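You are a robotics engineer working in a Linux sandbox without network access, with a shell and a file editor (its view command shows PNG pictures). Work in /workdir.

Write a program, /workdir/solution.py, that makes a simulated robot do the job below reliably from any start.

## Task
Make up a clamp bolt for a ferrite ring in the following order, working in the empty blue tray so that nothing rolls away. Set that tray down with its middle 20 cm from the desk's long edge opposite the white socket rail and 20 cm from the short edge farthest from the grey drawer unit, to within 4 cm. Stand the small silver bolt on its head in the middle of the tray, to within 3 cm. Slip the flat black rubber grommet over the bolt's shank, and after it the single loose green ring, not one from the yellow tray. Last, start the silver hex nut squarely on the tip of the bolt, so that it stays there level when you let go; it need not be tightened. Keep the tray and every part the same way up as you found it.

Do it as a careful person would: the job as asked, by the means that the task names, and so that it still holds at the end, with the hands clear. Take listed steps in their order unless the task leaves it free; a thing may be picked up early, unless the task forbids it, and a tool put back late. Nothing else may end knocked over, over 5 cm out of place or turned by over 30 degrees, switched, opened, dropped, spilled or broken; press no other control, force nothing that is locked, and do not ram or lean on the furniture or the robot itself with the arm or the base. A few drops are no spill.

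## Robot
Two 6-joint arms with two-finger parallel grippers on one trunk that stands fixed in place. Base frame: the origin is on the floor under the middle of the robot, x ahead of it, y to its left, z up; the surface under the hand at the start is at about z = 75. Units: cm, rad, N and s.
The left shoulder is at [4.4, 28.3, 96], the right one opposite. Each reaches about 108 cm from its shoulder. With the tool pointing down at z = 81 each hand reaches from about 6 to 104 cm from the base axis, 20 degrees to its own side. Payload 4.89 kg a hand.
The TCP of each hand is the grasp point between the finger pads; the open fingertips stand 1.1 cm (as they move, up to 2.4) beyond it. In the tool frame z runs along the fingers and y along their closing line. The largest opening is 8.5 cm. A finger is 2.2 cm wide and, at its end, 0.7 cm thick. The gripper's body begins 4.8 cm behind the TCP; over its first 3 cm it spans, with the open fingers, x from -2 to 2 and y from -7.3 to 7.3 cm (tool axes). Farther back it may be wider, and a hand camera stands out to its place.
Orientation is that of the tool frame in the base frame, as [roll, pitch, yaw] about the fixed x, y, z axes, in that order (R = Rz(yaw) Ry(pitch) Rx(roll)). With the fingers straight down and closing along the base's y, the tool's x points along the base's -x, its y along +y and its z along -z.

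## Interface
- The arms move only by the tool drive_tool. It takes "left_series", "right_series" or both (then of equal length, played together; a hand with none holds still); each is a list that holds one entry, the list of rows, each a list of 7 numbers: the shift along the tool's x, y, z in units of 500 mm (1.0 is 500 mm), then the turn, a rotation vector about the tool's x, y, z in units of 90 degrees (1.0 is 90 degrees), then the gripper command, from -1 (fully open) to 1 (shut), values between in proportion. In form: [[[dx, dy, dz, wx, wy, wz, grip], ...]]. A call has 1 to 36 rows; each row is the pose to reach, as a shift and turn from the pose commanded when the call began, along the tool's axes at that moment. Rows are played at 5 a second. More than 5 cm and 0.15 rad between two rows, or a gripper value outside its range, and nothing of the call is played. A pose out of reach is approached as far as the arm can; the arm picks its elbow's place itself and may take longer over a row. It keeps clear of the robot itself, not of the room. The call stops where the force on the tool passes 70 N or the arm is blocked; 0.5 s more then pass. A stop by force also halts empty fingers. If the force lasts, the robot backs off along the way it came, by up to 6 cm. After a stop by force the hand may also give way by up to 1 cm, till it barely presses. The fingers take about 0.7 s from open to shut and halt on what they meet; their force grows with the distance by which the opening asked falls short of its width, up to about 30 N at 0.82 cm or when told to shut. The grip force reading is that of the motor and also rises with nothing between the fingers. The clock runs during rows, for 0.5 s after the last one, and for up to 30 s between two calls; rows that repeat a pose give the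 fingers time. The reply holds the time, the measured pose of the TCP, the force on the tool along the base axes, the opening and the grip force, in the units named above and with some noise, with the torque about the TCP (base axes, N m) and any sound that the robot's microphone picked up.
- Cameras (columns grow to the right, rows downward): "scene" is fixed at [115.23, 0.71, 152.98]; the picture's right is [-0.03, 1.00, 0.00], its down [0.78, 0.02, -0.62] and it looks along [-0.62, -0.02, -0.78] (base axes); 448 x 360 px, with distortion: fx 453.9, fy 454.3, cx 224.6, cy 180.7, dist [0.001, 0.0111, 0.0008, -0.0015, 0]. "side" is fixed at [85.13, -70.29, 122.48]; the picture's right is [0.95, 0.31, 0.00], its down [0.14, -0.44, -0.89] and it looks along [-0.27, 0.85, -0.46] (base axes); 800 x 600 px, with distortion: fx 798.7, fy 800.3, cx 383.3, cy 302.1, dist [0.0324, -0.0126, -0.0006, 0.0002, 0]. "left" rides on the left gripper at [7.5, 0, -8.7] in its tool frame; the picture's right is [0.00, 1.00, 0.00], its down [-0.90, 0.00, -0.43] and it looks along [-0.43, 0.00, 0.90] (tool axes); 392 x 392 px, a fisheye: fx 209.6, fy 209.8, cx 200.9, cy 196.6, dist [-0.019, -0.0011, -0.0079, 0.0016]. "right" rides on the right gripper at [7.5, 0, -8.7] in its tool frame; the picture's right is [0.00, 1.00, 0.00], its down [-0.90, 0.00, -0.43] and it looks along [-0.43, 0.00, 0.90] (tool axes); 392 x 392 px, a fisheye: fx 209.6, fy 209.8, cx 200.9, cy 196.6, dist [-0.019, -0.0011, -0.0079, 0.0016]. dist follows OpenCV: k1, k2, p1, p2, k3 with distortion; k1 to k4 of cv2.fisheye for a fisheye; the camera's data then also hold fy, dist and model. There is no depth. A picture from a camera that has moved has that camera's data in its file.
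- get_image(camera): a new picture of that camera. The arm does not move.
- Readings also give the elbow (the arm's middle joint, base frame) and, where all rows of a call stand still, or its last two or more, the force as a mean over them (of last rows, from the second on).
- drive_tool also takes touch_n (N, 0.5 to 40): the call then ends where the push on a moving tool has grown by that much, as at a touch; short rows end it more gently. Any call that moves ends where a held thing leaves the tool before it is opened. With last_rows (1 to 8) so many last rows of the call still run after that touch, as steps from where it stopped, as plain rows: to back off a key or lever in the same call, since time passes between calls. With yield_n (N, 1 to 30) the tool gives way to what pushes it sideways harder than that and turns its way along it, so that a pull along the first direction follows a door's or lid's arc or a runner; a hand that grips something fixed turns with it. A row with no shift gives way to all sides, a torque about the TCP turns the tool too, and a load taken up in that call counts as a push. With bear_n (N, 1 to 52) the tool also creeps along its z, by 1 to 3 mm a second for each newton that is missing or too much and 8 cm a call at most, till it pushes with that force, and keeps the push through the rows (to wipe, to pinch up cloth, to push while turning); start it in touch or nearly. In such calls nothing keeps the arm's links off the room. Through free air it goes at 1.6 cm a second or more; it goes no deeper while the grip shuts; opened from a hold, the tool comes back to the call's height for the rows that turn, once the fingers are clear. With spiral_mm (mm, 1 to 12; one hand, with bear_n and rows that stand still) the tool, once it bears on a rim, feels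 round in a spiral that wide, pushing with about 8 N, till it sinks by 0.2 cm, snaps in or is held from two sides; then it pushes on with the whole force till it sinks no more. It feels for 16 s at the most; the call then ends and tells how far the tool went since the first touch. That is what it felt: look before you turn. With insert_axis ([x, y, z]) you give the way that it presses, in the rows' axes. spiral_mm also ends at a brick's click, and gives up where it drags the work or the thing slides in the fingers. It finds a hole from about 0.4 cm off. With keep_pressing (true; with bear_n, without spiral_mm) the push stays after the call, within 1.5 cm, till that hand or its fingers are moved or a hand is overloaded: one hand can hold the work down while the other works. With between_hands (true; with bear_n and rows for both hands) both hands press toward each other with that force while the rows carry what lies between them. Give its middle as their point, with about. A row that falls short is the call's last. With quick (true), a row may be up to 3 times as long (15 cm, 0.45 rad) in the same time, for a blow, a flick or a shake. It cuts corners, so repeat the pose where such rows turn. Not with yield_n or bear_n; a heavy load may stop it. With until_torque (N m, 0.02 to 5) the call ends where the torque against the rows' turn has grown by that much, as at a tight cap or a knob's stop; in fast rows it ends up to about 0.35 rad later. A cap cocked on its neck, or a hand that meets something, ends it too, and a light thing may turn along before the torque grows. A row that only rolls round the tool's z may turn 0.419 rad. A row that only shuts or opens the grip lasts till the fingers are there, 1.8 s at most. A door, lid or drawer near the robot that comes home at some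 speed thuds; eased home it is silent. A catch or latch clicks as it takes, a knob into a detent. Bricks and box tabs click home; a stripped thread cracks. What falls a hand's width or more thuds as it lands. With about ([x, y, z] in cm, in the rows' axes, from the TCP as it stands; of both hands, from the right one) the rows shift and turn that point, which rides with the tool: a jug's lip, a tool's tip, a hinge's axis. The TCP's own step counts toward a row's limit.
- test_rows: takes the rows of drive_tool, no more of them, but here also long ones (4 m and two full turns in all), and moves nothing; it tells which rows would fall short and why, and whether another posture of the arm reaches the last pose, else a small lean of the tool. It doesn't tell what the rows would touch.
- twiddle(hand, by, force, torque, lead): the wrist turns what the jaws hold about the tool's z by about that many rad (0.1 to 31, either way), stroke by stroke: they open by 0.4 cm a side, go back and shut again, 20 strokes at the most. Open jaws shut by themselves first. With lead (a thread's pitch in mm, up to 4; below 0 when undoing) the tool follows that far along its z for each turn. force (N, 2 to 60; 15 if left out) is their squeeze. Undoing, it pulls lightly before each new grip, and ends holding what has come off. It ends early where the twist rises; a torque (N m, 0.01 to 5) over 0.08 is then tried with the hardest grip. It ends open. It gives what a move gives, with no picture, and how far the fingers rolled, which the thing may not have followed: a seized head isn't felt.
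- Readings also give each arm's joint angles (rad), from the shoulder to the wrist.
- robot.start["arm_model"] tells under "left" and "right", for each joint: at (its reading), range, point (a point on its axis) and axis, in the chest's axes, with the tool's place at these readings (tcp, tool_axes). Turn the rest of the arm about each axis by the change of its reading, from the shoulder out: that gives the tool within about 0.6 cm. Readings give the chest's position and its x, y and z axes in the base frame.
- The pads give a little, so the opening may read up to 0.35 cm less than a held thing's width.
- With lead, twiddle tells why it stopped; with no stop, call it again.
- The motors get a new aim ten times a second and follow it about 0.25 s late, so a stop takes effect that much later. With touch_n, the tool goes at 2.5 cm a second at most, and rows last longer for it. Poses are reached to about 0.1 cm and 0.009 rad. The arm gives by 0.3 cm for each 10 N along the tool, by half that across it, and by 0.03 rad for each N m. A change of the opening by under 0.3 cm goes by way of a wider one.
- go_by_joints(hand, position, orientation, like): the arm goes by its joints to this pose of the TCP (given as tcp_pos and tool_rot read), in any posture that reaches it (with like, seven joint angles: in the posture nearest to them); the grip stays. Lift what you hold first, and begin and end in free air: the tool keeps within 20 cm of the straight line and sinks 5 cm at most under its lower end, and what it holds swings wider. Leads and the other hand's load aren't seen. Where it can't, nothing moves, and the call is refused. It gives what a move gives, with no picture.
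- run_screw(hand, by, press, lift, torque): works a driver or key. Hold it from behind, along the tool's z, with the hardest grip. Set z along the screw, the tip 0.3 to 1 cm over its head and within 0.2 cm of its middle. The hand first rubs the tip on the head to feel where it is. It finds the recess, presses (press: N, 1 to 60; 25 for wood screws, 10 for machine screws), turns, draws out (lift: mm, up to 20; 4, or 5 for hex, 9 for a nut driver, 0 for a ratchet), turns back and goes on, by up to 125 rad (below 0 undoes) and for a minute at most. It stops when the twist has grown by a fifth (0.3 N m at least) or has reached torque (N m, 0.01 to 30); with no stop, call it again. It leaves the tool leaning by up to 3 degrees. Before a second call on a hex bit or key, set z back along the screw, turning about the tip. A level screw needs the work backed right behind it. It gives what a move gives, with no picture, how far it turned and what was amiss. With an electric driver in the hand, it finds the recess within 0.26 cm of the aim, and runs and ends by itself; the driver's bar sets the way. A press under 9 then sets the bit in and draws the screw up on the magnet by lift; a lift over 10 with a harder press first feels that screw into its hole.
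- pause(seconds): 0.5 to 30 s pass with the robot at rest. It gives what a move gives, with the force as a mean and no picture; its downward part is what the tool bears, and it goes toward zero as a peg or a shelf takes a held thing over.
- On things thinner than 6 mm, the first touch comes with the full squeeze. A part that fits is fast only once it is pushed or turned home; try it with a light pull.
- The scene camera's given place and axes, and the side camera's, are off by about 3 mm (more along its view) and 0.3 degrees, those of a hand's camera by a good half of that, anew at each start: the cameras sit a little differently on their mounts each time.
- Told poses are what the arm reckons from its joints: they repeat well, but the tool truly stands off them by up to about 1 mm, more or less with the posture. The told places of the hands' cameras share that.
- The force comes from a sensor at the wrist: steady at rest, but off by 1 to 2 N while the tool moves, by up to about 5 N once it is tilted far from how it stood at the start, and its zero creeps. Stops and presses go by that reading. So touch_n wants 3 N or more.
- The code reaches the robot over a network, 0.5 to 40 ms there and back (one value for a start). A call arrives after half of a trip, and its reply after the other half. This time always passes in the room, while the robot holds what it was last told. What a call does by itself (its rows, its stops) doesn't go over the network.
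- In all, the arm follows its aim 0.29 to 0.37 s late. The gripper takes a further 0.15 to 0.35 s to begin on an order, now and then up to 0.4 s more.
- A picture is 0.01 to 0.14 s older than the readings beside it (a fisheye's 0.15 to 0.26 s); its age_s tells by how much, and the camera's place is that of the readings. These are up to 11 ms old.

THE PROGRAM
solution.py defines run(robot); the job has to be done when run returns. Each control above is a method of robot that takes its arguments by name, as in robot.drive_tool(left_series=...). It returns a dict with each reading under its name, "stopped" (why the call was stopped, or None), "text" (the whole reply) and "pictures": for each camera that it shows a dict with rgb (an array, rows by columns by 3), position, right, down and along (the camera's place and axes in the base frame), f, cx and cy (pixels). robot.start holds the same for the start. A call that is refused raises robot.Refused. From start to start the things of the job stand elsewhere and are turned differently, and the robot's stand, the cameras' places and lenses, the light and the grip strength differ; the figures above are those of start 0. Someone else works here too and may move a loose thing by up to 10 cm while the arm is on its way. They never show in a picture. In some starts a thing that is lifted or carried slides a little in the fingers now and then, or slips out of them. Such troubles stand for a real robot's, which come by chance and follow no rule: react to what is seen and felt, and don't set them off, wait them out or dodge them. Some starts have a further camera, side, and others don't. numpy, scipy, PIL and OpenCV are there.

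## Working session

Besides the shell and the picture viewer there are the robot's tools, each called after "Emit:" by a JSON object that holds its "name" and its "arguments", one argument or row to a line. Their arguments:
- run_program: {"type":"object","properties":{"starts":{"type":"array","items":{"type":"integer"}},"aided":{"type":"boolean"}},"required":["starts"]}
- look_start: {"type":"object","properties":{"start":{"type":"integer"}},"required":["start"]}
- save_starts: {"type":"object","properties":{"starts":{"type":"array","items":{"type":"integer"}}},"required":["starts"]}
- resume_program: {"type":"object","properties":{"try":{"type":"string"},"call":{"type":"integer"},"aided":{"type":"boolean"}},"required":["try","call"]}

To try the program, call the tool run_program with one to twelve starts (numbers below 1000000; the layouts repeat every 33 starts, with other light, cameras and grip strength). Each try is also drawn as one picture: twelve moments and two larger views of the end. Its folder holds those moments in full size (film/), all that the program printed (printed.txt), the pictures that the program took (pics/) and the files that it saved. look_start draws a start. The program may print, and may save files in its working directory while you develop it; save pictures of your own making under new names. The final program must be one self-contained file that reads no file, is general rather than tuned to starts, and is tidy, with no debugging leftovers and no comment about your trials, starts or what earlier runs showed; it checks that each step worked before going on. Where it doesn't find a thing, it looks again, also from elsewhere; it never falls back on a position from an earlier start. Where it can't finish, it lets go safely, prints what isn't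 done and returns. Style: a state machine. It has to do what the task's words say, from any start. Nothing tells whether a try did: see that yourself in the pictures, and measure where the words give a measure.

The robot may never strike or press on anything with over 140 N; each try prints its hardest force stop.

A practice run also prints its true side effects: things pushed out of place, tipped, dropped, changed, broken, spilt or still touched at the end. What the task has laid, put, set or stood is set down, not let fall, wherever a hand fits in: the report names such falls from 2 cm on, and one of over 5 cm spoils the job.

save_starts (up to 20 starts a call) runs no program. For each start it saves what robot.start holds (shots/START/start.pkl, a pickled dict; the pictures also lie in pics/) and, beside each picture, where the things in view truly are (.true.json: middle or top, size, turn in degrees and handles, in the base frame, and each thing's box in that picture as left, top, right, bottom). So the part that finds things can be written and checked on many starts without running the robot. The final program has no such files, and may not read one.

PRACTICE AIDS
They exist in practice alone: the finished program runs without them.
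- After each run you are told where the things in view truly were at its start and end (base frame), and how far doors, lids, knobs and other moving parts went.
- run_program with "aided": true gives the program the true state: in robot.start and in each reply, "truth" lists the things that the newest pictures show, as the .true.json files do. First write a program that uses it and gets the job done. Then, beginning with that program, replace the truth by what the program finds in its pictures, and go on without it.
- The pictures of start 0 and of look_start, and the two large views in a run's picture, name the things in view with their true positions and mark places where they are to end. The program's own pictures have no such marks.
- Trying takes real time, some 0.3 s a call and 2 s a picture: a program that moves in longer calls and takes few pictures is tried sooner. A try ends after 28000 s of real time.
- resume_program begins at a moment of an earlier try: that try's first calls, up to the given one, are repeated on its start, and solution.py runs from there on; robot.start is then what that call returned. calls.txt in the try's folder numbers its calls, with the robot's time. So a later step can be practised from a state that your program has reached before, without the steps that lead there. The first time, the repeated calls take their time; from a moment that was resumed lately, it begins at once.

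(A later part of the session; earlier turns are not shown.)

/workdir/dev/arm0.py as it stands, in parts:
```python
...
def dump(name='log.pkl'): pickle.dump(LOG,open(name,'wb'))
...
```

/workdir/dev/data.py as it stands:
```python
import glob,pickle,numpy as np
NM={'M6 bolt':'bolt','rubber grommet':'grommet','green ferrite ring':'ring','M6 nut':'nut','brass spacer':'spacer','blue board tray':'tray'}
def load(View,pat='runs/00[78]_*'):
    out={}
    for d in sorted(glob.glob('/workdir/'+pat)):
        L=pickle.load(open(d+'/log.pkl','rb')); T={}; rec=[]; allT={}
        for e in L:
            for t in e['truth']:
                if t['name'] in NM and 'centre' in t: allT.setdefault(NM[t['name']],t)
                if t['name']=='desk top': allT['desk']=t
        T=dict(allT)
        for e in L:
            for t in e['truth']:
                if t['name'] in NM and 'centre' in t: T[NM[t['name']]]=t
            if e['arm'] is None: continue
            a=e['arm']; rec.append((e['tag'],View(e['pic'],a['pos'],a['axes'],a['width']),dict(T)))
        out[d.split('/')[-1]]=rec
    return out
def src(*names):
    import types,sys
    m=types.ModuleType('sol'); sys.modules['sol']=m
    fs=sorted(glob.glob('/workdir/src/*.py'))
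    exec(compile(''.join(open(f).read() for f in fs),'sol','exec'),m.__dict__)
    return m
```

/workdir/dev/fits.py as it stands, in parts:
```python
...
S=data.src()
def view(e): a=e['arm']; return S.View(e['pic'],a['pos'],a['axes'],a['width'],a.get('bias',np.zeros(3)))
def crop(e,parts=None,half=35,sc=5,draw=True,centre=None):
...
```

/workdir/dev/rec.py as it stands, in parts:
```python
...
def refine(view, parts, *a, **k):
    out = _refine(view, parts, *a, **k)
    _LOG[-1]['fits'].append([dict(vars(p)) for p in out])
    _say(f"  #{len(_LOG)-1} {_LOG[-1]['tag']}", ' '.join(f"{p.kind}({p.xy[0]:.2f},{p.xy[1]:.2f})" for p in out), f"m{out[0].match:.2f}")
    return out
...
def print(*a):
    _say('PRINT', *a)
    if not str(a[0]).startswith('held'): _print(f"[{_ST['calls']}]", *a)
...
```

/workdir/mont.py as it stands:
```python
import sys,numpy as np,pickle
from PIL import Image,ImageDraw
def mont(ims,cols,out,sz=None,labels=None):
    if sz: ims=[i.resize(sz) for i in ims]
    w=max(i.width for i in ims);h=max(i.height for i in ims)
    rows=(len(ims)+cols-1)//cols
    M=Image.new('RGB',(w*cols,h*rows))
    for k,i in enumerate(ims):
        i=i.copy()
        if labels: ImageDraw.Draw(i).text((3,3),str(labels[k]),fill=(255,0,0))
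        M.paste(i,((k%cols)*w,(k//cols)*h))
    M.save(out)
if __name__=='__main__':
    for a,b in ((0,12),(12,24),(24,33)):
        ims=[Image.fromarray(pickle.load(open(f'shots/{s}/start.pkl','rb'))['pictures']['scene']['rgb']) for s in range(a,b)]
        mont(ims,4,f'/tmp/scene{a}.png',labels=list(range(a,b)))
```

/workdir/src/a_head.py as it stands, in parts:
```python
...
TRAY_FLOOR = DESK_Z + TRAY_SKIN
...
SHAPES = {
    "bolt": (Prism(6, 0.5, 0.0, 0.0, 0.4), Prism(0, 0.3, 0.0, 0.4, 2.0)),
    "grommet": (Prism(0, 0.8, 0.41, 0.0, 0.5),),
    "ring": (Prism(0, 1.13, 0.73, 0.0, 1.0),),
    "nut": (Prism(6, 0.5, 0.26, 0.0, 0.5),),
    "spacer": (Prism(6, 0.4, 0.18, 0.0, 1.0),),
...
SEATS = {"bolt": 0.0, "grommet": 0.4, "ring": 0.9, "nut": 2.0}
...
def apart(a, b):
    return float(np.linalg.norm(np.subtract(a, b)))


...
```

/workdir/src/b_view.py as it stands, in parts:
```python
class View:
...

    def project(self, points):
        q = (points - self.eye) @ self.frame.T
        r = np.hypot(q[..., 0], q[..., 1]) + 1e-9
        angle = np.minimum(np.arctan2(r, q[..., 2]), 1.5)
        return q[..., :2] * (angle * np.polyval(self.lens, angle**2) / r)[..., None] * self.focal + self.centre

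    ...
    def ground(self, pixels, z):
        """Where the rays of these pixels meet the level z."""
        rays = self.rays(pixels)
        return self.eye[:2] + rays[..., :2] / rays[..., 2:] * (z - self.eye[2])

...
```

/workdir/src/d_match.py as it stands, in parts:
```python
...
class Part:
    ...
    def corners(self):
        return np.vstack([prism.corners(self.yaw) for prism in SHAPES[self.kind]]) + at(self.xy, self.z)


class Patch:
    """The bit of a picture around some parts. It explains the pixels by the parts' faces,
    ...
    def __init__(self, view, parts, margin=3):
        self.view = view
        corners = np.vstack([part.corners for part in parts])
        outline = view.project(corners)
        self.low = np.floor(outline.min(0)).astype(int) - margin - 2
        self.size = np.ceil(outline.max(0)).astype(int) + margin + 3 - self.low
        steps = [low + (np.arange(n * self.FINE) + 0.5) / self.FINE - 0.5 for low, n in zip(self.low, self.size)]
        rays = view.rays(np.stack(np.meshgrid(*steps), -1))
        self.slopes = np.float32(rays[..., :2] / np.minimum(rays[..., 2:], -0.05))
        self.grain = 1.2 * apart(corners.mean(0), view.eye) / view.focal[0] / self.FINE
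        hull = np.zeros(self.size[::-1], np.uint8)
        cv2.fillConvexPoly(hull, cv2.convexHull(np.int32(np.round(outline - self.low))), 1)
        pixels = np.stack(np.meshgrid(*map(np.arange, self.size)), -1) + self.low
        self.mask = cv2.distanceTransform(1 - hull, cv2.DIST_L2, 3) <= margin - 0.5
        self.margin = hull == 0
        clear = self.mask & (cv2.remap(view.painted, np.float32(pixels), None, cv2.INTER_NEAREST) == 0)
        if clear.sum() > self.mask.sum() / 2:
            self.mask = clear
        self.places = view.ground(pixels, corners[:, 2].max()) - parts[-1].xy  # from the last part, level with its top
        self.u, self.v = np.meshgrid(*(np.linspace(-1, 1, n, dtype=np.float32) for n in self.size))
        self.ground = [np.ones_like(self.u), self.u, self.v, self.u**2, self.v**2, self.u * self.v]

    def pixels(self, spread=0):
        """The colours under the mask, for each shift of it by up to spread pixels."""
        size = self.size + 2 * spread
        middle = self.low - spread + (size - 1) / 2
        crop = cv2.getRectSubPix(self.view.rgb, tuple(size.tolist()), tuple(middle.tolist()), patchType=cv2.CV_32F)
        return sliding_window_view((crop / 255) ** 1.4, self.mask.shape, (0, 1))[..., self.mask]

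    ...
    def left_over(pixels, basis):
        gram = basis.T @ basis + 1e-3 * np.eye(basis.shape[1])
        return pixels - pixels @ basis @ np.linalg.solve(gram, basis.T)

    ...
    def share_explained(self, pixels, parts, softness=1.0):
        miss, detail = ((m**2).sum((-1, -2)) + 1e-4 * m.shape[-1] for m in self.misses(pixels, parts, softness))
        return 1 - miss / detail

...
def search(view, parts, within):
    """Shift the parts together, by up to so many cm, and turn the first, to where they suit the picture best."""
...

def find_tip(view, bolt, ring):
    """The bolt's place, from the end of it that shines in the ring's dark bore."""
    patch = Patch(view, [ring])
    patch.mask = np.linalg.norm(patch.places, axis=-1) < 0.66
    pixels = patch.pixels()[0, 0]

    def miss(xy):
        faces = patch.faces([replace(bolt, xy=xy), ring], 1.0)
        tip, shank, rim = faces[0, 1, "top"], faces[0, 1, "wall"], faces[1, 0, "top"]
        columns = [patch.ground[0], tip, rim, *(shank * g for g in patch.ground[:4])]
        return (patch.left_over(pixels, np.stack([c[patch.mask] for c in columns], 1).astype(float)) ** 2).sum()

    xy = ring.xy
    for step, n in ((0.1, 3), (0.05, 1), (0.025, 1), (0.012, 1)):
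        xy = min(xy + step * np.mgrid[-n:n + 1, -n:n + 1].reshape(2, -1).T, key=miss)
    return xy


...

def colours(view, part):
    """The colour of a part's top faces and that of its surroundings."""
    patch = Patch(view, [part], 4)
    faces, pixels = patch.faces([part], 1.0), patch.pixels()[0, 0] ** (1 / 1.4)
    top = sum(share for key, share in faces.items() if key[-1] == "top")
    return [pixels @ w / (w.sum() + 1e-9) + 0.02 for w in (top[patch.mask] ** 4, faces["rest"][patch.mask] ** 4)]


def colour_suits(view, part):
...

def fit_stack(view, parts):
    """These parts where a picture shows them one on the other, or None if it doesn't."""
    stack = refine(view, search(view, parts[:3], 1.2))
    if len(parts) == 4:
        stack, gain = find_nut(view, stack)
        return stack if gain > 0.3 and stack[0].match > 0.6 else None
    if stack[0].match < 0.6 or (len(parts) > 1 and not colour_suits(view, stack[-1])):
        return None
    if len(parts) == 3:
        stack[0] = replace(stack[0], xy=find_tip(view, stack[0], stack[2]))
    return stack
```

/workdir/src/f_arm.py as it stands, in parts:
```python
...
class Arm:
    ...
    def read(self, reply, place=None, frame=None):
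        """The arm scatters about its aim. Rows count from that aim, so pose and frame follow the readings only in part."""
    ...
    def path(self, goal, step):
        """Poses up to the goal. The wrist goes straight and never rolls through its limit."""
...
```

View /tmp/v.png

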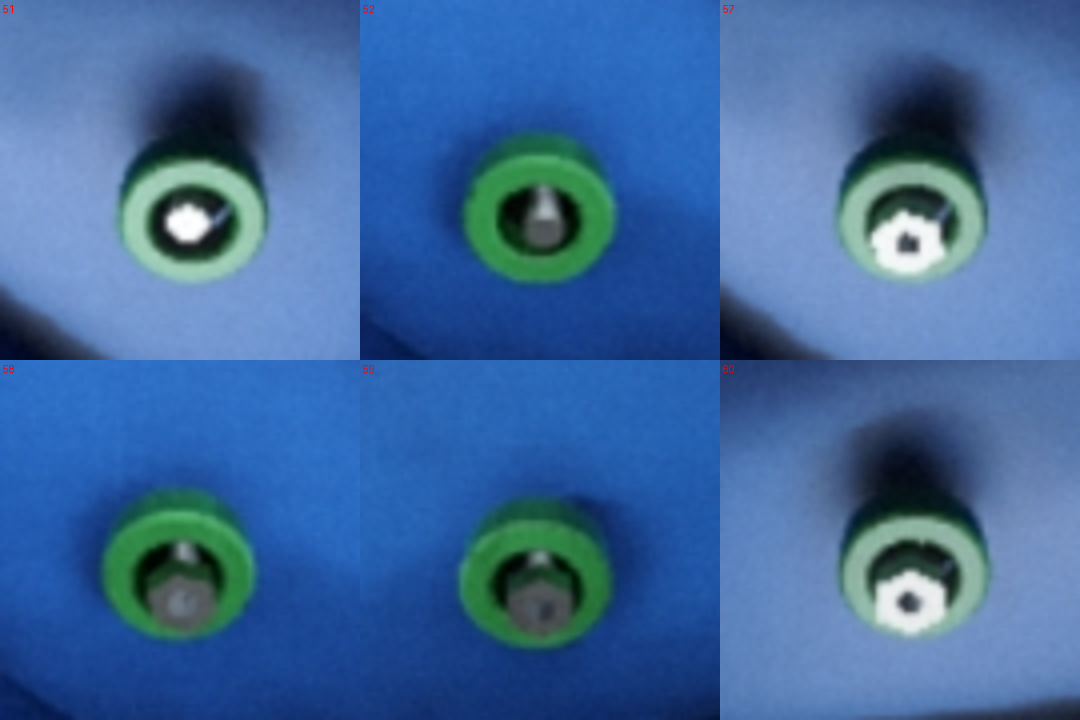

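```bash
cd /workdir; cat > dev/stackdata.py <<'E'
import sys,glob,pickle,numpy as np
sys.path.insert(0,'/workdir/dev')
out=[]
for d in sorted(glob.glob('/workdir/runs/0*')):
    try: L=pickle.load(open(d+'/log.pkl','rb'))
    except Exception: continue
    for i,e in enumerate(L):
        if not isinstance(e,dict) or 'T' not in e or not e.get('arm') or 'bolt' not in e['T'] or 'tray' not in e['T']: continue
        T=e['T']; a=e['arm']; b=np.array(T['bolt']['centre'])
        if abs(b[2]-76.2)>.06 or T['bolt'].get('tilt',0)>5 or a['width']<8 or np.linalg.norm(a['pos'][:2]-b[:2])>2.5 or not 79.5<a['pos'][2]<81.5: continue
        on=lambda k,z,r: k in T and np.linalg.norm(np.array(T[k]['centre'][:2])-b[:2])<r and abs(T[k]['centre'][2]-z)<.3
        n=1+on('grommet',75.9,.3); n+=n==2 and on('ring',76.6,.6); n+=n==3 and on('nut',77.45,1.3)
        out.append(dict(run=d.split('/')[-1],i=i,n=int(n),pic=e['pic'],arm=a,T=T,tag=e['tag'],fits=[]))
pickle.dump(out,open('/workdir/dev/stack.pkl','wb'))
from collections import Counter
print(len(out),Counter(o['n'] for o in out)); 
for n in (1,2,3,4): print(n,Counter(o['run'].split('_')[1] for o in out if o['n']==n))
E
python dev/stackdata.py; du -sh runs
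```

```text
233 Counter({1: 136, 2: 49, 4: 25, 3: 23})
1 Counter({'start0': 38, 'start30': 15, 'start3': 14, 'start6': 14, 'start12': 11, 'start2': 10, 'start5': 10, 'start1': 8, 'start7': 8, 'start4': 4, 'start8': 4})
2 Counter({'start2': 20, 'start1': 6, 'start12': 5, 'start30': 4, 'start4': 4, 'start5': 4, 'start0': 2, 'start7': 2, 'start8': 2})
3 Counter({'start12': 5, 'start1': 4, 'start0': 2, 'start30': 2, 'start4': 2, 'start2': 2, 'start5': 2, 'start7': 2, 'start8': 2})
4 Counter({'start1': 6, 'start12': 5, 'start0': 2, 'start30': 2, 'start4': 2, 'start2': 2, 'start5': 2, 'start7': 2, 'start8': 2})
2.6G	runs
```

```bash
cd /workdir; cat > /tmp/a.py <<'E'
import sys; sys.path.insert(0,'/workdir/dev')
from fits import *
D=pickle.load(open('dev/stack.pkl','rb'))
rng=np.random.default_rng(0)
ims=[];lab=[]
for n in (1,2):
  seen={}
  for e in D:
    if e['n']!=n: continue
    k=e['run'].split('_')[1]; seen[k]=seen.get(k,0)+1
    if seen[k]>2: continue
    v=view(e); b=np.array(e['T']['bolt']['centre'][:2])+rng.normal(0,.1,2)
    P=[S.Part('bolt',b,75.2),S.Part('grommet',b,75.6)]
    two=S.refine(v,S.search(v,P,1.2)); one=S.refine(v,S.search(v,P[:1],1.2))
    patch=S.Patch(v,two+one,2); px=patch.pixels()[0,0]
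    w,wo=(1-patch.share_explained(px,p) for p in (two,one))
    top,rest=S.colours(v,two[-1])
    print(n,e['run'],e['i'],'gain %.2f'%(1-w/wo),'m %.2f %.2f'%(two[0].match,one[0].match),top.round(2),rest.round(2),S.colour_suits(v,two[-1]),'sep %.2f'%S.apart(two[0].xy,two[1].xy))
    ims.append(crop(e,two,28,3,False)); lab.append(f"{n} {e['run']} {e['i']}")
mont(ims,8,'/tmp/v.png',labels=lab)
E
python /tmp/a.py
```

```text
1 009_start0 19 gain -1.56 m 0.88 0.96 [0.71 0.75 0.85] [0.51 0.61 0.78] False sep 0.02
1 009_start0 25 gain 0.29 m 0.84 0.81 [0.1  0.11 0.15] [0.51 0.59 0.74] True sep 0.21
1 009_start30 18 gain -1.61 m 0.79 0.91 [0.6  0.67 0.76] [0.33 0.45 0.62] False sep 0.05
1 009_start30 24 gain 0.47 m 0.77 0.88 [0.32 0.35 0.38] [0.21 0.29 0.41] False sep 0.07
1 012_start12 23 gain -1.23 m 0.82 0.92 [0.81 0.83 0.88] [0.58 0.64 0.75] False sep 0.05
1 014_start12 8 gain -1.58 m 0.83 0.94 [0.79 0.8  0.85] [0.56 0.62 0.73] False sep 0.05
1 016_start4 5 gain -2.38 m 0.84 0.95 [0.63 0.7  0.79] [0.4  0.52 0.69] False sep 0.02
1 016_start4 6 gain -0.67 m 0.87 0.86 [0.35 0.43 0.56] [0.22 0.37 0.62] False sep 0.10
1 018_start1 18 gain -0.43 m 0.88 0.90 [0.21 0.32 0.5 ] [0.19 0.37 0.63] False sep 0.04
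1 018_start1 19 gain -0.75 m 0.83 0.90 [0.69 0.75 0.86] [0.49 0.6  0.78] False sep 0.02
1 018_start2 17 gain -0.07 m 0.93 0.92 [0.28 0.36 0.5 ] [0.25 0.41 0.62] False sep 0.11
1 018_start2 18 gain -1.99 m 0.83 0.95 [0.75 0.78 0.85] [0.52 0.6  0.73] False sep 0.04
1 018_start3 24 gain -0.55 m 0.80 0.86 [0.79 0.84 0.92] [0.57 0.68 0.83] False sep 0.01
1 018_start3 25 gain -0.03 m 0.89 0.87 [0.21 0.32 0.48] [0.19 0.37 0.6 ] False sep 0.13
1 018_start5 19 gain -1.73 m 0.89 0.95 [0.5  0.59 0.75] [0.3  0.47 0.75] False sep 0.07
1 018_start5 20 gain -1.66 m 0.77 0.91 [0.72 0.79 0.9 ] [0.45 0.58 0.79] False sep 0.06
1 018_start6 17 gain -0.45 m 0.82 0.87 [0.85 0.91 0.98] [0.67 0.78 0.94] False sep 0.01
1 018_start6 18 gain -0.13 m 0.92 0.92 [0.37 0.54 0.76] [0.28 0.53 0.84] False sep 0.21
1 018_start7 19 gain -1.27 m 0.79 0.91 [0.74 0.77 0.86] [0.52 0.61 0.76] False sep 0.02
1 018_start7 20 gain -0.26 m 0.91 0.92 [0.22 0.32 0.49] [0.19 0.36 0.6 ] False sep 0.09
1 018_start8 176 gain -1.56 m 0.84 0.93 [0.68 0.76 0.83] [0.42 0.54 0.69] False sep 0.00
1 018_start8 177 gain -0.30 m 0.88 0.84 [0.37 0.46 0.56] [0.23 0.39 0.61] False sep 0.07
2 015_start12 15 gain 0.51 m 0.97 0.93 [0.33 0.34 0.34] [0.33 0.45 0.65] False sep 0.05
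2 015_start12 17 gain 0.56 m 0.97 0.92 [0.23 0.24 0.25] [0.24 0.42 0.68] True sep 0.07
2 016_start0 12 gain 0.58 m 0.97 0.93 [0.19 0.21 0.24] [0.19 0.36 0.62] True sep 0.05
2 016_start0 13 gain 0.53 m 0.93 0.87 [0.35 0.36 0.38] [0.48 0.56 0.7 ] False sep 0.07
2 016_start30 12 gain 0.49 m 0.96 0.92 [0.28 0.29 0.29] [0.32 0.42 0.56] False sep 0.07
2 016_start30 13 gain 0.58 m 0.97 0.92 [0.25 0.26 0.25] [0.24 0.35 0.5 ] False sep 0.09
2 016_start4 16 gain 0.49 m 0.96 0.91 [0.3  0.32 0.34] [0.39 0.48 0.63] False sep 0.01
2 016_start4 17 gain 0.60 m 0.98 0.93 [0.22 0.23 0.25] [0.21 0.34 0.56] False sep 0.04
2 018_start1 32 gain 0.49 m 0.92 0.84 [0.29 0.31 0.33] [0.41 0.5  0.64] True sep 0.02
2 018_start1 33 gain 0.51 m 0.96 0.90 [0.15 0.17 0.19] [0.16 0.32 0.57] True sep 0.07
2 018_start2 31 gain 0.60 m 0.93 0.81 [0.36 0.35 0.35] [0.51 0.56 0.66] True sep 0.02
2 018_start2 32 gain 0.51 m 0.96 0.92 [0.21 0.22 0.22] [0.22 0.37 0.57] True sep 0.07
2 018_start5 78 gain 0.64 m 0.98 0.93 [0.26 0.28 0.3 ] [0.28 0.41 0.66] True sep 0.05
2 018_start5 79 gain 0.57 m 0.95 0.87 [0.32 0.34 0.37] [0.41 0.52 0.72] False sep 0.06
2 018_start7 37 gain 0.63 m 0.97 0.91 [0.17 0.17 0.19] [0.18 0.34 0.58] True sep 0.05
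2 018_start7 38 gain 0.65 m 0.93 0.80 [0.32 0.32 0.34] [0.47 0.53 0.66] True sep 0.06
2 018_start8 187 gain 0.45 m 0.96 0.89 [0.28 0.29 0.29] [0.38 0.47 0.58] True sep 0.09
2 018_start8 188 gain 0.57 m 0.98 0.93 [0.23 0.24 0.24] [0.21 0.36 0.56] False sep 0.06
```

View /tmp/v.png

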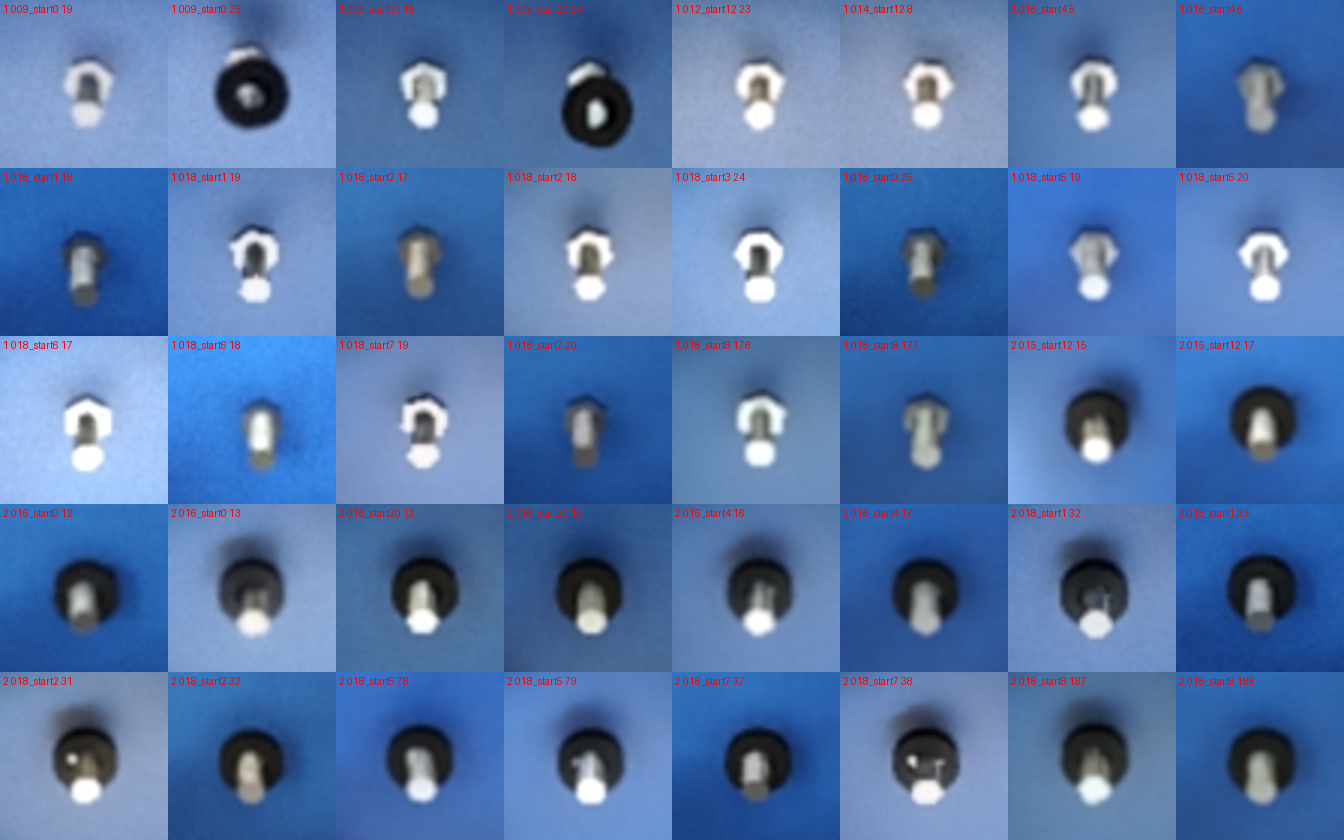

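```bash
cd /workdir; python - <<'E'
s=open('src/d_match.py').read()
a=s.index('def find_tip'); b=s.index('def colours')
new='''def colours'''
s=s[:a]+s[b:]
a=s.index('def fit_stack')
s=s[:a]+'''def gain(patch, parts, fewer):
    """How much of what the fewer parts leave unexplained is explained by these."""
    pixels = patch.pixels()[0, 0]
    return float(1 - (1 - patch.share_explained(pixels, parts)) / (1 - patch.share_explained(pixels, fewer)))


def find_tip(view, bolt, ring):
    """The bolt, by the end of it that shines in the ring's dark bore."""
    patch = Patch(view, [ring])
    patch.mask = np.linalg.norm(patch.places, axis=-1) < 0.66
    pixels = patch.pixels()[0, 0]

    def miss(xy):
        faces = patch.faces([replace(bolt, xy=xy), ring], 1.0)
        tip, shank, rim = faces[0, 1, "top"], faces[0, 1, "wall"], faces[1, 0, "top"]
        columns = [patch.ground[0], tip, rim, *(shank * g for g in patch.ground[:4])]
        return (patch.left_over(pixels, np.stack([c[patch.mask] for c in columns], 1).astype(float)) ** 2).sum()

    xy = ring.xy
    for step, n in ((0.1, 3), (0.05, 1), (0.025, 1), (0.012, 1)):
        xy = min(xy + step * np.mgrid[-n:n + 1, -n:n + 1].reshape(2, -1).T, key=miss)
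    return replace(bolt, xy=xy)


def find_nut(view, stack, nut):
    """The nut on top of the stack, with its gain as the match."""
    ring = stack[-1]
    places = ring.xy + np.array([xy for xy in 0.2 * np.mgrid[-5:6, -5:6].reshape(2, -1).T if np.hypot(*xy) < 1.05])
    patch = Patch(view, [*(replace(nut, xy=xy) for xy in places), ring])
    patch.mask = np.linalg.norm(patch.places, axis=-1) < 1.0
    pixels = patch.pixels()[0, 0]

    def score(part):
        return patch.share_explained(pixels, [*stack, part])

    nut = max((replace(nut, xy=xy) for xy in places), key=score)
    patch.mask |= np.linalg.norm(view.ground(patch.grid, nut.z + SHAPES["nut"][0].top) - nut.xy, axis=-1) < 0.72
    pixels = patch.pixels()[0, 0]
    for step in (0.1, 0.05, 0.025, 0.012):
        nut = max((replace(nut, yaw=nut.yaw + 2.6 * step * k) for k in (-1, 0, 1, 2)), key=score)
        nut = max((replace(nut, xy=nut.xy + step * np.array(d)) for d in product((-1, 0, 1), repeat=2)), key=score)
    return replace(nut, match=gain(patch, [*stack, nut], stack))


def read_stack(view, xy):
    """The stacks that a picture may show near a place, by the number of their parts."""
    bolt, grommet, ring, nut = (Part(kind, xy, TRAY_FLOOR + seat) for kind, seat in SEATS.items())
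    green, stacks = view.greenness(), {}
    ring, = refine(green, search(green, [ring], 1.2))
    if ring.match > 0.6:
        tip = find_tip(view, bolt, ring)
        stacks[3] = [tip, replace(grommet, xy=tip.xy), ring]
        nut = find_nut(view, stacks[3], nut)
        if nut.match > 0.3:
            stacks[4] = [*stacks[3], nut]
    one, two = (refine(view, search(view, parts, 1.2)) for parts in ([bolt], [bolt, grommet]))
    if two[0].match > 0.75 and gain(Patch(view, one + two, 2), two, one) > 0.2:
        stacks[2] = two
    elif one[0].match > 0.7:
        stacks[1] = one
    return stacks


'''
s=s.replace("""        pixels = np.stack(np.meshgrid(*map(np.arange, self.size)), -1) + self.low
""","""        self.grid = np.stack(np.meshgrid(*map(np.arange, self.size)), -1) + self.low
""").replace("np.float32(pixels), None, cv2.INTER_NEAREST","np.float32(self.grid), None, cv2.INTER_NEAREST").replace("self.places = view.ground(pixels, corners[:, 2].max()) - parts[-1].xy  # from the last part, level with its top\n        ","")
s=s.replace("""    patch.mask = np.linalg.norm(patch.places, axis=-1) < 0.66
""","""    patch.mask = patch.disc(ring, 0.66)
""").replace("""    patch.mask = np.linalg.norm(patch.places, axis=-1) < 1.0
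""","""    patch.mask = patch.disc(ring, 1.0)
""").replace("""    patch.mask |= np.linalg.norm(view.ground(patch.grid, nut.z + SHAPES["nut"][0].top) - nut.xy, axis=-1) < 0.72
""","""    patch.mask |= patch.disc(nut, 0.72)
""").replace("""    def pixels(self, spread=0):""","""    def disc(self, part, radius):
        \"\"\"The pixels within this radius of the middle of a part's top.\"\"\"
        return np.linalg.norm(self.view.ground(self.grid, part.corners[:, 2].max()) - part.xy, axis=-1) < radius

    def pixels(self, spread=0):""")
open('src/d_match.py','w').write(s)
s=open('src/b_view.py').read()
s=s.replace("""    def project(self, points):""","""    def greenness(self):
        \"\"\"This view with all that is green in white, and the rest in black.\"\"\"
        view, (red, green, blue) = copy(self), np.moveaxis(np.float32(self.rgb) + 10, -1, 0)
        view.rgb = np.dstack([np.uint8(255 * np.clip((green / np.maximum(red, blue) - 1) / 0.12, 0, 1))] * 3)
        return view

    def project(self, points):""")
open('src/b_view.py','w').write(s)
E
cat > dev/stacktest.py <<'E'
import sys,time; sys.path.insert(0,'/workdir/dev')
from fits import *
D=pickle.load(open('dev/stack.pkl','rb'))
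rng=np.random.default_rng(0)
ns=[int(a) for a in sys.argv[1].split(',')]; pat=sys.argv[2] if len(sys.argv)>2 else ''
ims=[];lab=[]
fn=S.find_nut
G={}
def find_nut(*a):
    r=fn(*a); G['nut']=r; return r
S.find_nut=find_nut
for e in D:
    if e['n'] not in ns or pat not in e['run']: continue
    v=view(e); T=e['T']; b=np.array(T['bolt']['centre'][:2]); G.clear(); t=time.time()
    st=S.read_stack(v,b+rng.normal(0,.1,2))
    txt=f"{e['n']} {e['run']} {e['i']} {sorted(st)} {time.time()-t:.1f}s"
    if 3 in st:
        txt+=f" ring m{st[3][2].match:.2f} {(st[3][2].xy-T['ring']['centre'][:2]).round(2)} tip {(st[3][0].xy-b).round(2)} nutgain {G['nut'].match:.2f} {(G['nut'].xy-b).round(2)}"
        if e['n']==4: txt+=f" true {(np.array(T['nut']['centre'])-T['bolt']['centre']).round(1)} T{T['nut']['tilt']}"
    print(txt)
    if st: ims.append(crop(e,st[max(st)][-2:],30,3,True)); lab.append(f"{e['n']} {e['run']} {e['i']}")
mont(ims[:56],8,'/tmp/v.png',labels=lab)
E
python dev/stacktest.py 3,4
```

```text
3 015_start12 24 [2, 3] 3.2s ring m0.60 [-0.36  0.11] tip [-0.22  0.17] nutgain 0.14 [-0.18 -1.02]
3 015_start12 25 [2, 3, 4] 3.3s ring m0.64 [ 0.35 -0.1 ] tip [-0.  -0.3] nutgain 0.46 [-0.09  0.52]
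3 015_start12 26 [2, 3] 3.6s ring m0.71 [-0.1  -0.07] tip [-0.17 -0.13] nutgain 0.02 [-0.95  0.72]
4 015_start12 31 [2, 3, 4] 3.6s ring m0.69 [0.11 0.23] tip [0.29 0.19] nutgain 0.58 [-0.41  0.38] true [-0.4  0.1  1.2] T48
4 015_start12 32 [2, 3, 4] 3.5s ring m0.65 [-0.09 -0.09] tip [-0.46 -0.03] nutgain 0.36 [-0.29 -0.33] true [-0.4  0.1  1.2] T48
4 015_start12 33 [2, 3, 4] 3.6s ring m0.65 [-0.08  0.23] tip [-0.18  0.12] nutgain 0.54 [-0.81  0.29] true [-0.4  0.1  1.2] T48
3 016_start0 18 [2, 3] 3.5s ring m0.70 [ 0.06 -0.03] tip [-0.02 -0.02] nutgain 0.07 [-0.57  0.75]
3 016_start0 19 [2, 3, 4] 3.6s ring m0.74 [ 0.15 -0.34] tip [-0.06 -0.02] nutgain 0.36 [ 0.45 -0.58]
4 016_start0 24 [1, 3, 4] 3.7s ring m0.62 [-0.03 -0.03] tip [0.04 0.12] nutgain 0.77 [-0.04  0.  ] true [-0.1  0.   1.3] T0
4 016_start0 25 [2, 3, 4] 3.1s ring m0.62 [ 0.04 -0.26] tip [ 0.51 -0.35] nutgain 0.75 [-0.09  0.04] true [-0.1  0.   1.3] T0
3 016_start12 25 [2, 3] 3.4s ring m0.68 [0.02 0.08] tip [-0.04  0.08] nutgain 0.08 [-0.59  0.91]
3 016_start12 26 [2, 3, 4] 3.0s ring m0.65 [ 0.19 -0.3 ] tip [0.02 0.08] nutgain 0.45 [-0.04  0.38]
4 016_start12 48 [2] 1.5s
4 016_start12 49 [2] 1.2s
3 016_start30 22 [2, 3] 3.3s ring m0.63 [-0.04  0.03] tip [0.01 0.05] nutgain -0.08 [1.25 0.52]
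3 016_start30 23 [2, 3] 3.4s ring m0.64 [0.03 0.01] tip [0.07 0.02] nutgain -0.16 [-1.06  0.1 ]
4 016_start30 28 [2, 3, 4] 3.2s ring m0.66 [0.03 0.03] tip [0.3 0.5] nutgain 0.96 [0.12 0.02] true [0.  0.  1.3] T0
4 016_start30 29 [2] 1.5s
3 016_start4 26 [2, 3] 3.3s ring m0.66 [-0.01  0.13] tip [0.04 0.09] nutgain -0.08 [1.28 0.04]
3 016_start4 27 [2, 3] 3.4s ring m0.70 [-0.03  0.17] tip [0.03 0.11] nutgain 0.09 [-0.32  1.21]
4 016_start4 32 [2, 3, 4] 3.7s ring m0.62 [-0.02  0.08] tip [0.29 0.02] nutgain 0.88 [-0.12  0.17] true [-0.1  0.1  1.3] T0
4 016_start4 33 [2, 3, 4] 3.6s ring m0.62 [-0.    0.13] tip [-0.35  0.27] nutgain 0.96 [-0.05  0.17] true [-0.1  0.1  1.3] T0
3 018_start1 39 [2, 3, 4] 3.2s ring m0.66 [ 0.17 -0.26] tip [ 0.03 -0.06] nutgain 0.36 [ 0.55 -1.05]
3 018_start1 40 [2, 3] 3.6s ring m0.68 [0.01 0.12] tip [-0.02  0.02] nutgain 0.13 [-0.62  0.86]
4 018_start1 45 [2, 3, 4] 3.6s ring m0.63 [-0.08  0.14] tip [0.02 0.09] nutgain 0.72 [0.02 0.04] true [0.  0.  1.3] T0
4 018_start1 46 [2] 1.1s
3 018_start2 49 [2, 3, 4] 3.5s ring m0.65 [ 0.13 -0.41] tip [ 0.01 -0.08] nutgain 0.46 [-0.09  0.19]
3 018_start2 50 [2, 3] 3.2s ring m0.71 [ 0.03 -0.02] tip [ 0.08 -0.09] nutgain 0.19 [-0.47  0.78]
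4 018_start2 55 [2] 1.5s
4 018_start2 56 [1, 3, 4] 3.3s ring m0.65 [ 0.09 -0.02] tip [-0.39  0.17] nutgain 0.92 [-0.01 -0.09] true [-0.1  0.   1.3] T0
3 018_start5 89 [2, 3] 3.6s ring m0.72 [ 0.08 -0.07] tip [ 0.03 -0.11] nutgain -0.09 [1.17 0.32]
3 018_start5 90 [2, 3] 3.4s ring m0.69 [ 0.07 -0.02] tip [ 0.02 -0.09] nutgain 0.07 [-0.21  1.01]
4 018_start5 95 [2] 1.3s
4 018_start5 96 [2, 3, 4] 3.4s ring m0.64 [ 0.06 -0.05] tip [-0.41  0.07] nutgain 0.96 [ 0.03 -0.13] true [0.  0.  1.3] T0
3 018_start7 44 [2, 3] 3.5s ring m0.67 [-0.02  0.05] tip [-0.02  0.1 ] nutgain 0.05 [-0.21  1.11]
3 018_start7 45 [2, 3, 4] 3.5s ring m0.71 [ 0.11 -0.35] tip [-0.03  0.08] nutgain 0.39 [-0.13  0.34]
4 018_start7 52 [] 1.5s
4 018_start7 53 [2, 3, 4] 3.4s ring m0.61 [ 0.03 -0.13] tip [ 0.04 -0.24] nutgain 0.83 [-0.07  0.03] true [-0.1  0.   1.3] T0
3 018_start8 193 [2, 3] 3.2s ring m0.64 [ 0.08 -0.04] tip [ 0.06 -0.05] nutgain -0.06 [ 1.36 -0.03]
3 018_start8 194 [2, 3] 3.4s ring m0.63 [0.03 0.07] tip [0.01 0.05] nutgain -0.23 [-1.06 -0.31]
4 018_start8 201 [2, 3, 4] 3.6s ring m0.61 [0.08 0.05] tip [0.42 0.44] nutgain 0.93 [0.05 0.05] true [0.  0.  1.3] T0
4 018_start8 202 [2, 3, 4] 3.4s ring m0.65 [ 0.04 -0.08] tip [ 0.16 -0.39] nutgain 0.91 [ 0.07 -0.09] true [0.  0.  1.3] T0
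3 023_start1 51 [2, 3, 4] 3.0s ring m0.68 [ 0.29 -0.08] tip [0.04 0.06] nutgain 0.41 [ 1.19 -0.29]
3 023_start1 52 [2, 3] 3.4s ring m0.65 [-0.11  0.01] tip [-0.07  0.04] nutgain 0.18 [0.97 0.25]
4 023_start1 57 [2] 1.5s
4 023_start1 58 [] 1.2s
4 023_start1 59 [2, 3, 4] 3.3s ring m0.62 [-0.08  0.12] tip [0.02 0.13] nutgain 0.65 [0.02 0.09] true [0.  0.  1.3] T0
4 023_start1 60 [2] 1.4s
```

```bash
cd /workdir; python - <<'E'
s=open('src/b_view.py').read()
a=s.index('    def greenness'); b=s.index('    def project')
s=s[:a]+'''    def hues(self):
        """This view without its light and shade."""
        view = copy(self)
        view.rgb = np.uint8(np.clip(self.rgb - self.rgb.mean(-1, keepdims=True) + 128, 0, 255))
        return view

'''+s[b:]
open('src/b_view.py','w').write(s)
s=open('src/d_match.py').read()
s=s.replace("""    green, stacks = view.greenness(), {}
    ring, = refine(green, search(green, [ring], 1.2))
    if ring.match > 0.6:""","""    hues, stacks = view.hues(), {}
    ring, = refine(hues, search(hues, [ring], 1.2))
    red, green, blue = colours(hues, ring)[0]
    if ring.match > 0.6 and green > 1.05 * max(red, blue):""")
open('src/d_match.py','w').write(s)
E
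python dev/stacktest.py 3,4
```

```text
3 015_start12 24 [2, 3] 3.0s ring m0.92 [-0.11  0.2 ] tip [-0.15  0.19] nutgain -0.26 [-0.33  1.39]
3 015_start12 25 [2, 3, 4] 3.3s ring m0.86 [0.12 0.26] tip [0.11 0.16] nutgain 0.41 [-0.08  0.46]
3 015_start12 26 [2, 3] 3.5s ring m0.95 [-0.08 -0.12] tip [-0.17 -0.13] nutgain -0.11 [-0.99  0.67]
4 015_start12 31 [2, 3, 4] 3.3s ring m0.84 [0.09 0.28] tip [0.28 0.19] nutgain 0.56 [-0.44  0.41] true [-0.4  0.1  1.2] T48
4 015_start12 32 [2, 3, 4] 3.3s ring m0.90 [-0.07 -0.12] tip [-0.46 -0.03] nutgain 0.35 [-0.29 -0.33] true [-0.4  0.1  1.2] T48
4 015_start12 33 [2, 3, 4] 3.2s ring m0.93 [-0.2   0.16] tip [-0.17  0.12] nutgain 0.69 [-0.73  0.26] true [-0.4  0.1  1.2] T48
3 016_start0 18 [2, 3] 3.5s ring m0.94 [ 0.08 -0.1 ] tip [-0.   -0.02] nutgain -0.08 [-0.78  0.63]
3 016_start0 19 [2, 3] 3.4s ring m0.78 [ 0.04 -0.1 ] tip [-0.07 -0.02] nutgain -0.05 [ 1.23 -0.18]
4 016_start0 24 [1, 3, 4] 3.5s ring m0.88 [-0.03 -0.06] tip [0.03 0.13] nutgain 0.80 [-0.04 -0.01] true [-0.1  0.   1.3] T0
4 016_start0 25 [2, 3, 4] 3.4s ring m0.73 [-0.05 -0.07] tip [ 0.07 -0.35] nutgain 0.96 [-0.08  0.01] true [-0.1  0.   1.3] T0
3 016_start12 25 [2, 3] 3.6s ring m0.95 [0.04 0.01] tip [-0.03  0.09] nutgain -0.04 [-0.6   0.95]
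3 016_start12 26 [2, 3] 3.1s ring m0.85 [0.06 0.05] tip [0.04 0.04] nutgain -0.26 [-0.2   1.14]
4 016_start12 48 [2, 3, 4] 3.4s ring m0.86 [0.07 0.04] tip [ 0.27 -0.01] nutgain 0.75 [0.26 0.15] true [0.2 0.1 1.3] T18
4 016_start12 49 [2, 3, 4] 2.7s ring m0.76 [0.1  0.05] tip [ 0.41 -0.16] nutgain 0.90 [0.29 0.1 ] true [0.2 0.1 1.3] T18
3 016_start30 22 [2, 3] 3.1s ring m0.91 [-0.03  0.07] tip [0.02 0.04] nutgain -0.04 [ 1.25 -0.22]
3 016_start30 23 [2, 3] 3.2s ring m0.94 [ 0.05 -0.06] tip [0.07 0.01] nutgain -0.20 [-1.04  0.23]
4 016_start30 28 [2, 3, 4] 3.0s ring m0.89 [0.04 0.  ] tip [0.31 0.46] nutgain 0.97 [0.11 0.03] true [0.  0.  1.3] T0
4 016_start30 29 [2, 3, 4] 3.2s ring m0.85 [0.01 0.03] tip [0.1 0.1] nutgain 0.92 [0.08 0.1 ] true [0.  0.  1.3] T0
3 016_start4 26 [2, 3] 2.9s ring m0.86 [-0.    0.14] tip [0.03 0.1 ] nutgain -0.04 [ 1.28 -0.15]
3 016_start4 27 [2, 3] 3.2s ring m0.94 [0.01 0.09] tip [0.03 0.12] nutgain -0.27 [-1.08  0.38]
4 016_start4 32 [2, 3, 4] 3.3s ring m0.81 [-0.03  0.12] tip [0.29 0.03] nutgain 0.87 [-0.06  0.03] true [-0.1  0.1  1.3] T0
4 016_start4 33 [2, 3, 4] 3.1s ring m0.87 [0.01 0.1 ] tip [0.15 0.59] nutgain 0.91 [-0.06  0.21] true [-0.1  0.1  1.3] T0
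3 018_start1 39 [2, 3, 4] 3.2s ring m0.77 [0.06 0.01] tip [ 0.03 -0.06] nutgain 0.31 [-0.09  0.26]
3 018_start1 40 [2, 3] 2.9s ring m0.93 [0.03 0.03] tip [-0.02  0.03] nutgain -0.17 [-0.78  0.22]
4 018_start1 45 [2, 3, 4] 3.4s ring m0.86 [-0.07  0.1 ] tip [0.03 0.07] nutgain 0.71 [0.02 0.04] true [0.  0.  1.3] T0
4 018_start1 46 [2, 3, 4] 3.3s ring m0.69 [-0.07  0.  ] tip [0.04 0.  ] nutgain 0.78 [ 0.03 -0.01] true [0.  0.  1.3] T0
3 018_start2 49 [2, 3] 3.0s ring m0.86 [ 0.01 -0.06] tip [ 0.02 -0.1 ] nutgain -0.05 [ 1.19 -0.45]
3 018_start2 50 [2, 3] 3.2s ring m0.94 [ 0.06 -0.1 ] tip [ 0.08 -0.09] nutgain -0.02 [-0.32  0.86]
4 018_start2 55 [2, 3, 4] 3.3s ring m0.78 [ 0.05 -0.06] tip [ 0.04 -0.07] nutgain 0.93 [-0.06 -0.07] true [-0.1  0.   1.3] T0
4 018_start2 56 [1, 3, 4] 3.0s ring m0.91 [ 0.09 -0.05] tip [-0.39  0.18] nutgain 0.91 [-0.01 -0.09] true [-0.1  0.   1.3] T0
3 018_start5 89 [2, 3] 3.5s ring m0.88 [ 0.08 -0.06] tip [ 0.03 -0.11] nutgain -0.09 [1.17 0.33]
3 018_start5 90 [2, 3] 3.2s ring m0.93 [ 0.1  -0.09] tip [ 0.02 -0.08] nutgain -0.24 [-1.19 -0.48]
4 018_start5 95 [2, 3, 4] 3.4s ring m0.83 [ 0.11 -0.06] tip [ 0.06 -0.02] nutgain 0.85 [ 0.06 -0.06] true [0.  0.  1.3] T0
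4 018_start5 96 [2, 3, 4] 3.0s ring m0.88 [ 0.07 -0.1 ] tip [-0.4   0.04] nutgain 0.97 [ 0.03 -0.13] true [0.  0.  1.3] T0
3 018_start7 44 [2, 3] 3.1s ring m0.94 [-0.01 -0.02] tip [-0.03  0.1 ] nutgain -0.02 [-0.38 -0.7 ]
3 018_start7 45 [2, 3] 3.0s ring m0.78 [-0.02  0.02] tip [-0.03  0.06] nutgain -0.03 [ 1.17 -0.27]
4 018_start7 52 [3, 4] 3.1s ring m0.87 [-0.01  0.01] tip [-0.15 -0.01] nutgain 0.86 [-0.1   0.03] true [-0.1  0.   1.3] T0
4 018_start7 53 [2, 3, 4] 3.1s ring m0.75 [-0.01 -0.01] tip [ 0.04 -0.32] nutgain 0.92 [-0.09  0.06] true [-0.1  0.   1.3] T0
3 018_start8 193 [2, 3] 2.9s ring m0.88 [0.07 0.02] tip [ 0.05 -0.04] nutgain -0.02 [ 1.35 -0.37]
3 018_start8 194 [2, 3] 2.9s ring m0.94 [0.05 0.01] tip [0.01 0.05] nutgain -0.30 [-0.73  0.2 ]
4 018_start8 201 [2, 3, 4] 3.0s ring m0.88 [ 0.07 -0.  ] tip [0.38 0.38] nutgain 0.95 [0.06 0.05] true [0.  0.  1.3] T0
4 018_start8 202 [2, 3, 4] 3.3s ring m0.84 [ 0.05 -0.07] tip [ 0.18 -0.39] nutgain 0.92 [ 0.05 -0.08] true [0.  0.  1.3] T0
3 023_start1 51 [2, 3] 2.6s ring m0.77 [0.02 0.  ] tip [0.04 0.06] nutgain -0.02 [0.91 1.09]
3 023_start1 52 [2, 3] 3.2s ring m0.93 [-0.04 -0.01] tip [-0.08  0.05] nutgain 0.17 [1.03 0.18]
4 023_start1 57 [2, 3, 4] 3.2s ring m0.68 [0.07 0.02] tip [ 0.42 -0.04] nutgain 0.86 [0.07 0.08] true [0.  0.  1.3] T0
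4 023_start1 58 [3, 4] 2.8s ring m0.84 [-0.04  0.02] tip [-0.21  0.19] nutgain 0.75 [-0.01  0.07] true [0.  0.  1.3] T0
4 023_start1 59 [2, 3, 4] 3.1s ring m0.85 [-0.05  0.06] tip [0.02 0.13] nutgain 0.69 [0.03 0.11] true [0.  0.  1.3] T0
4 023_start1 60 [2, 3, 4] 3.2s ring m0.68 [ 0.03 -0.  ] tip [ 0.38 -0.04] nutgain 0.88 [0.06 0.04] true [0.  0.  1.3] T0
```

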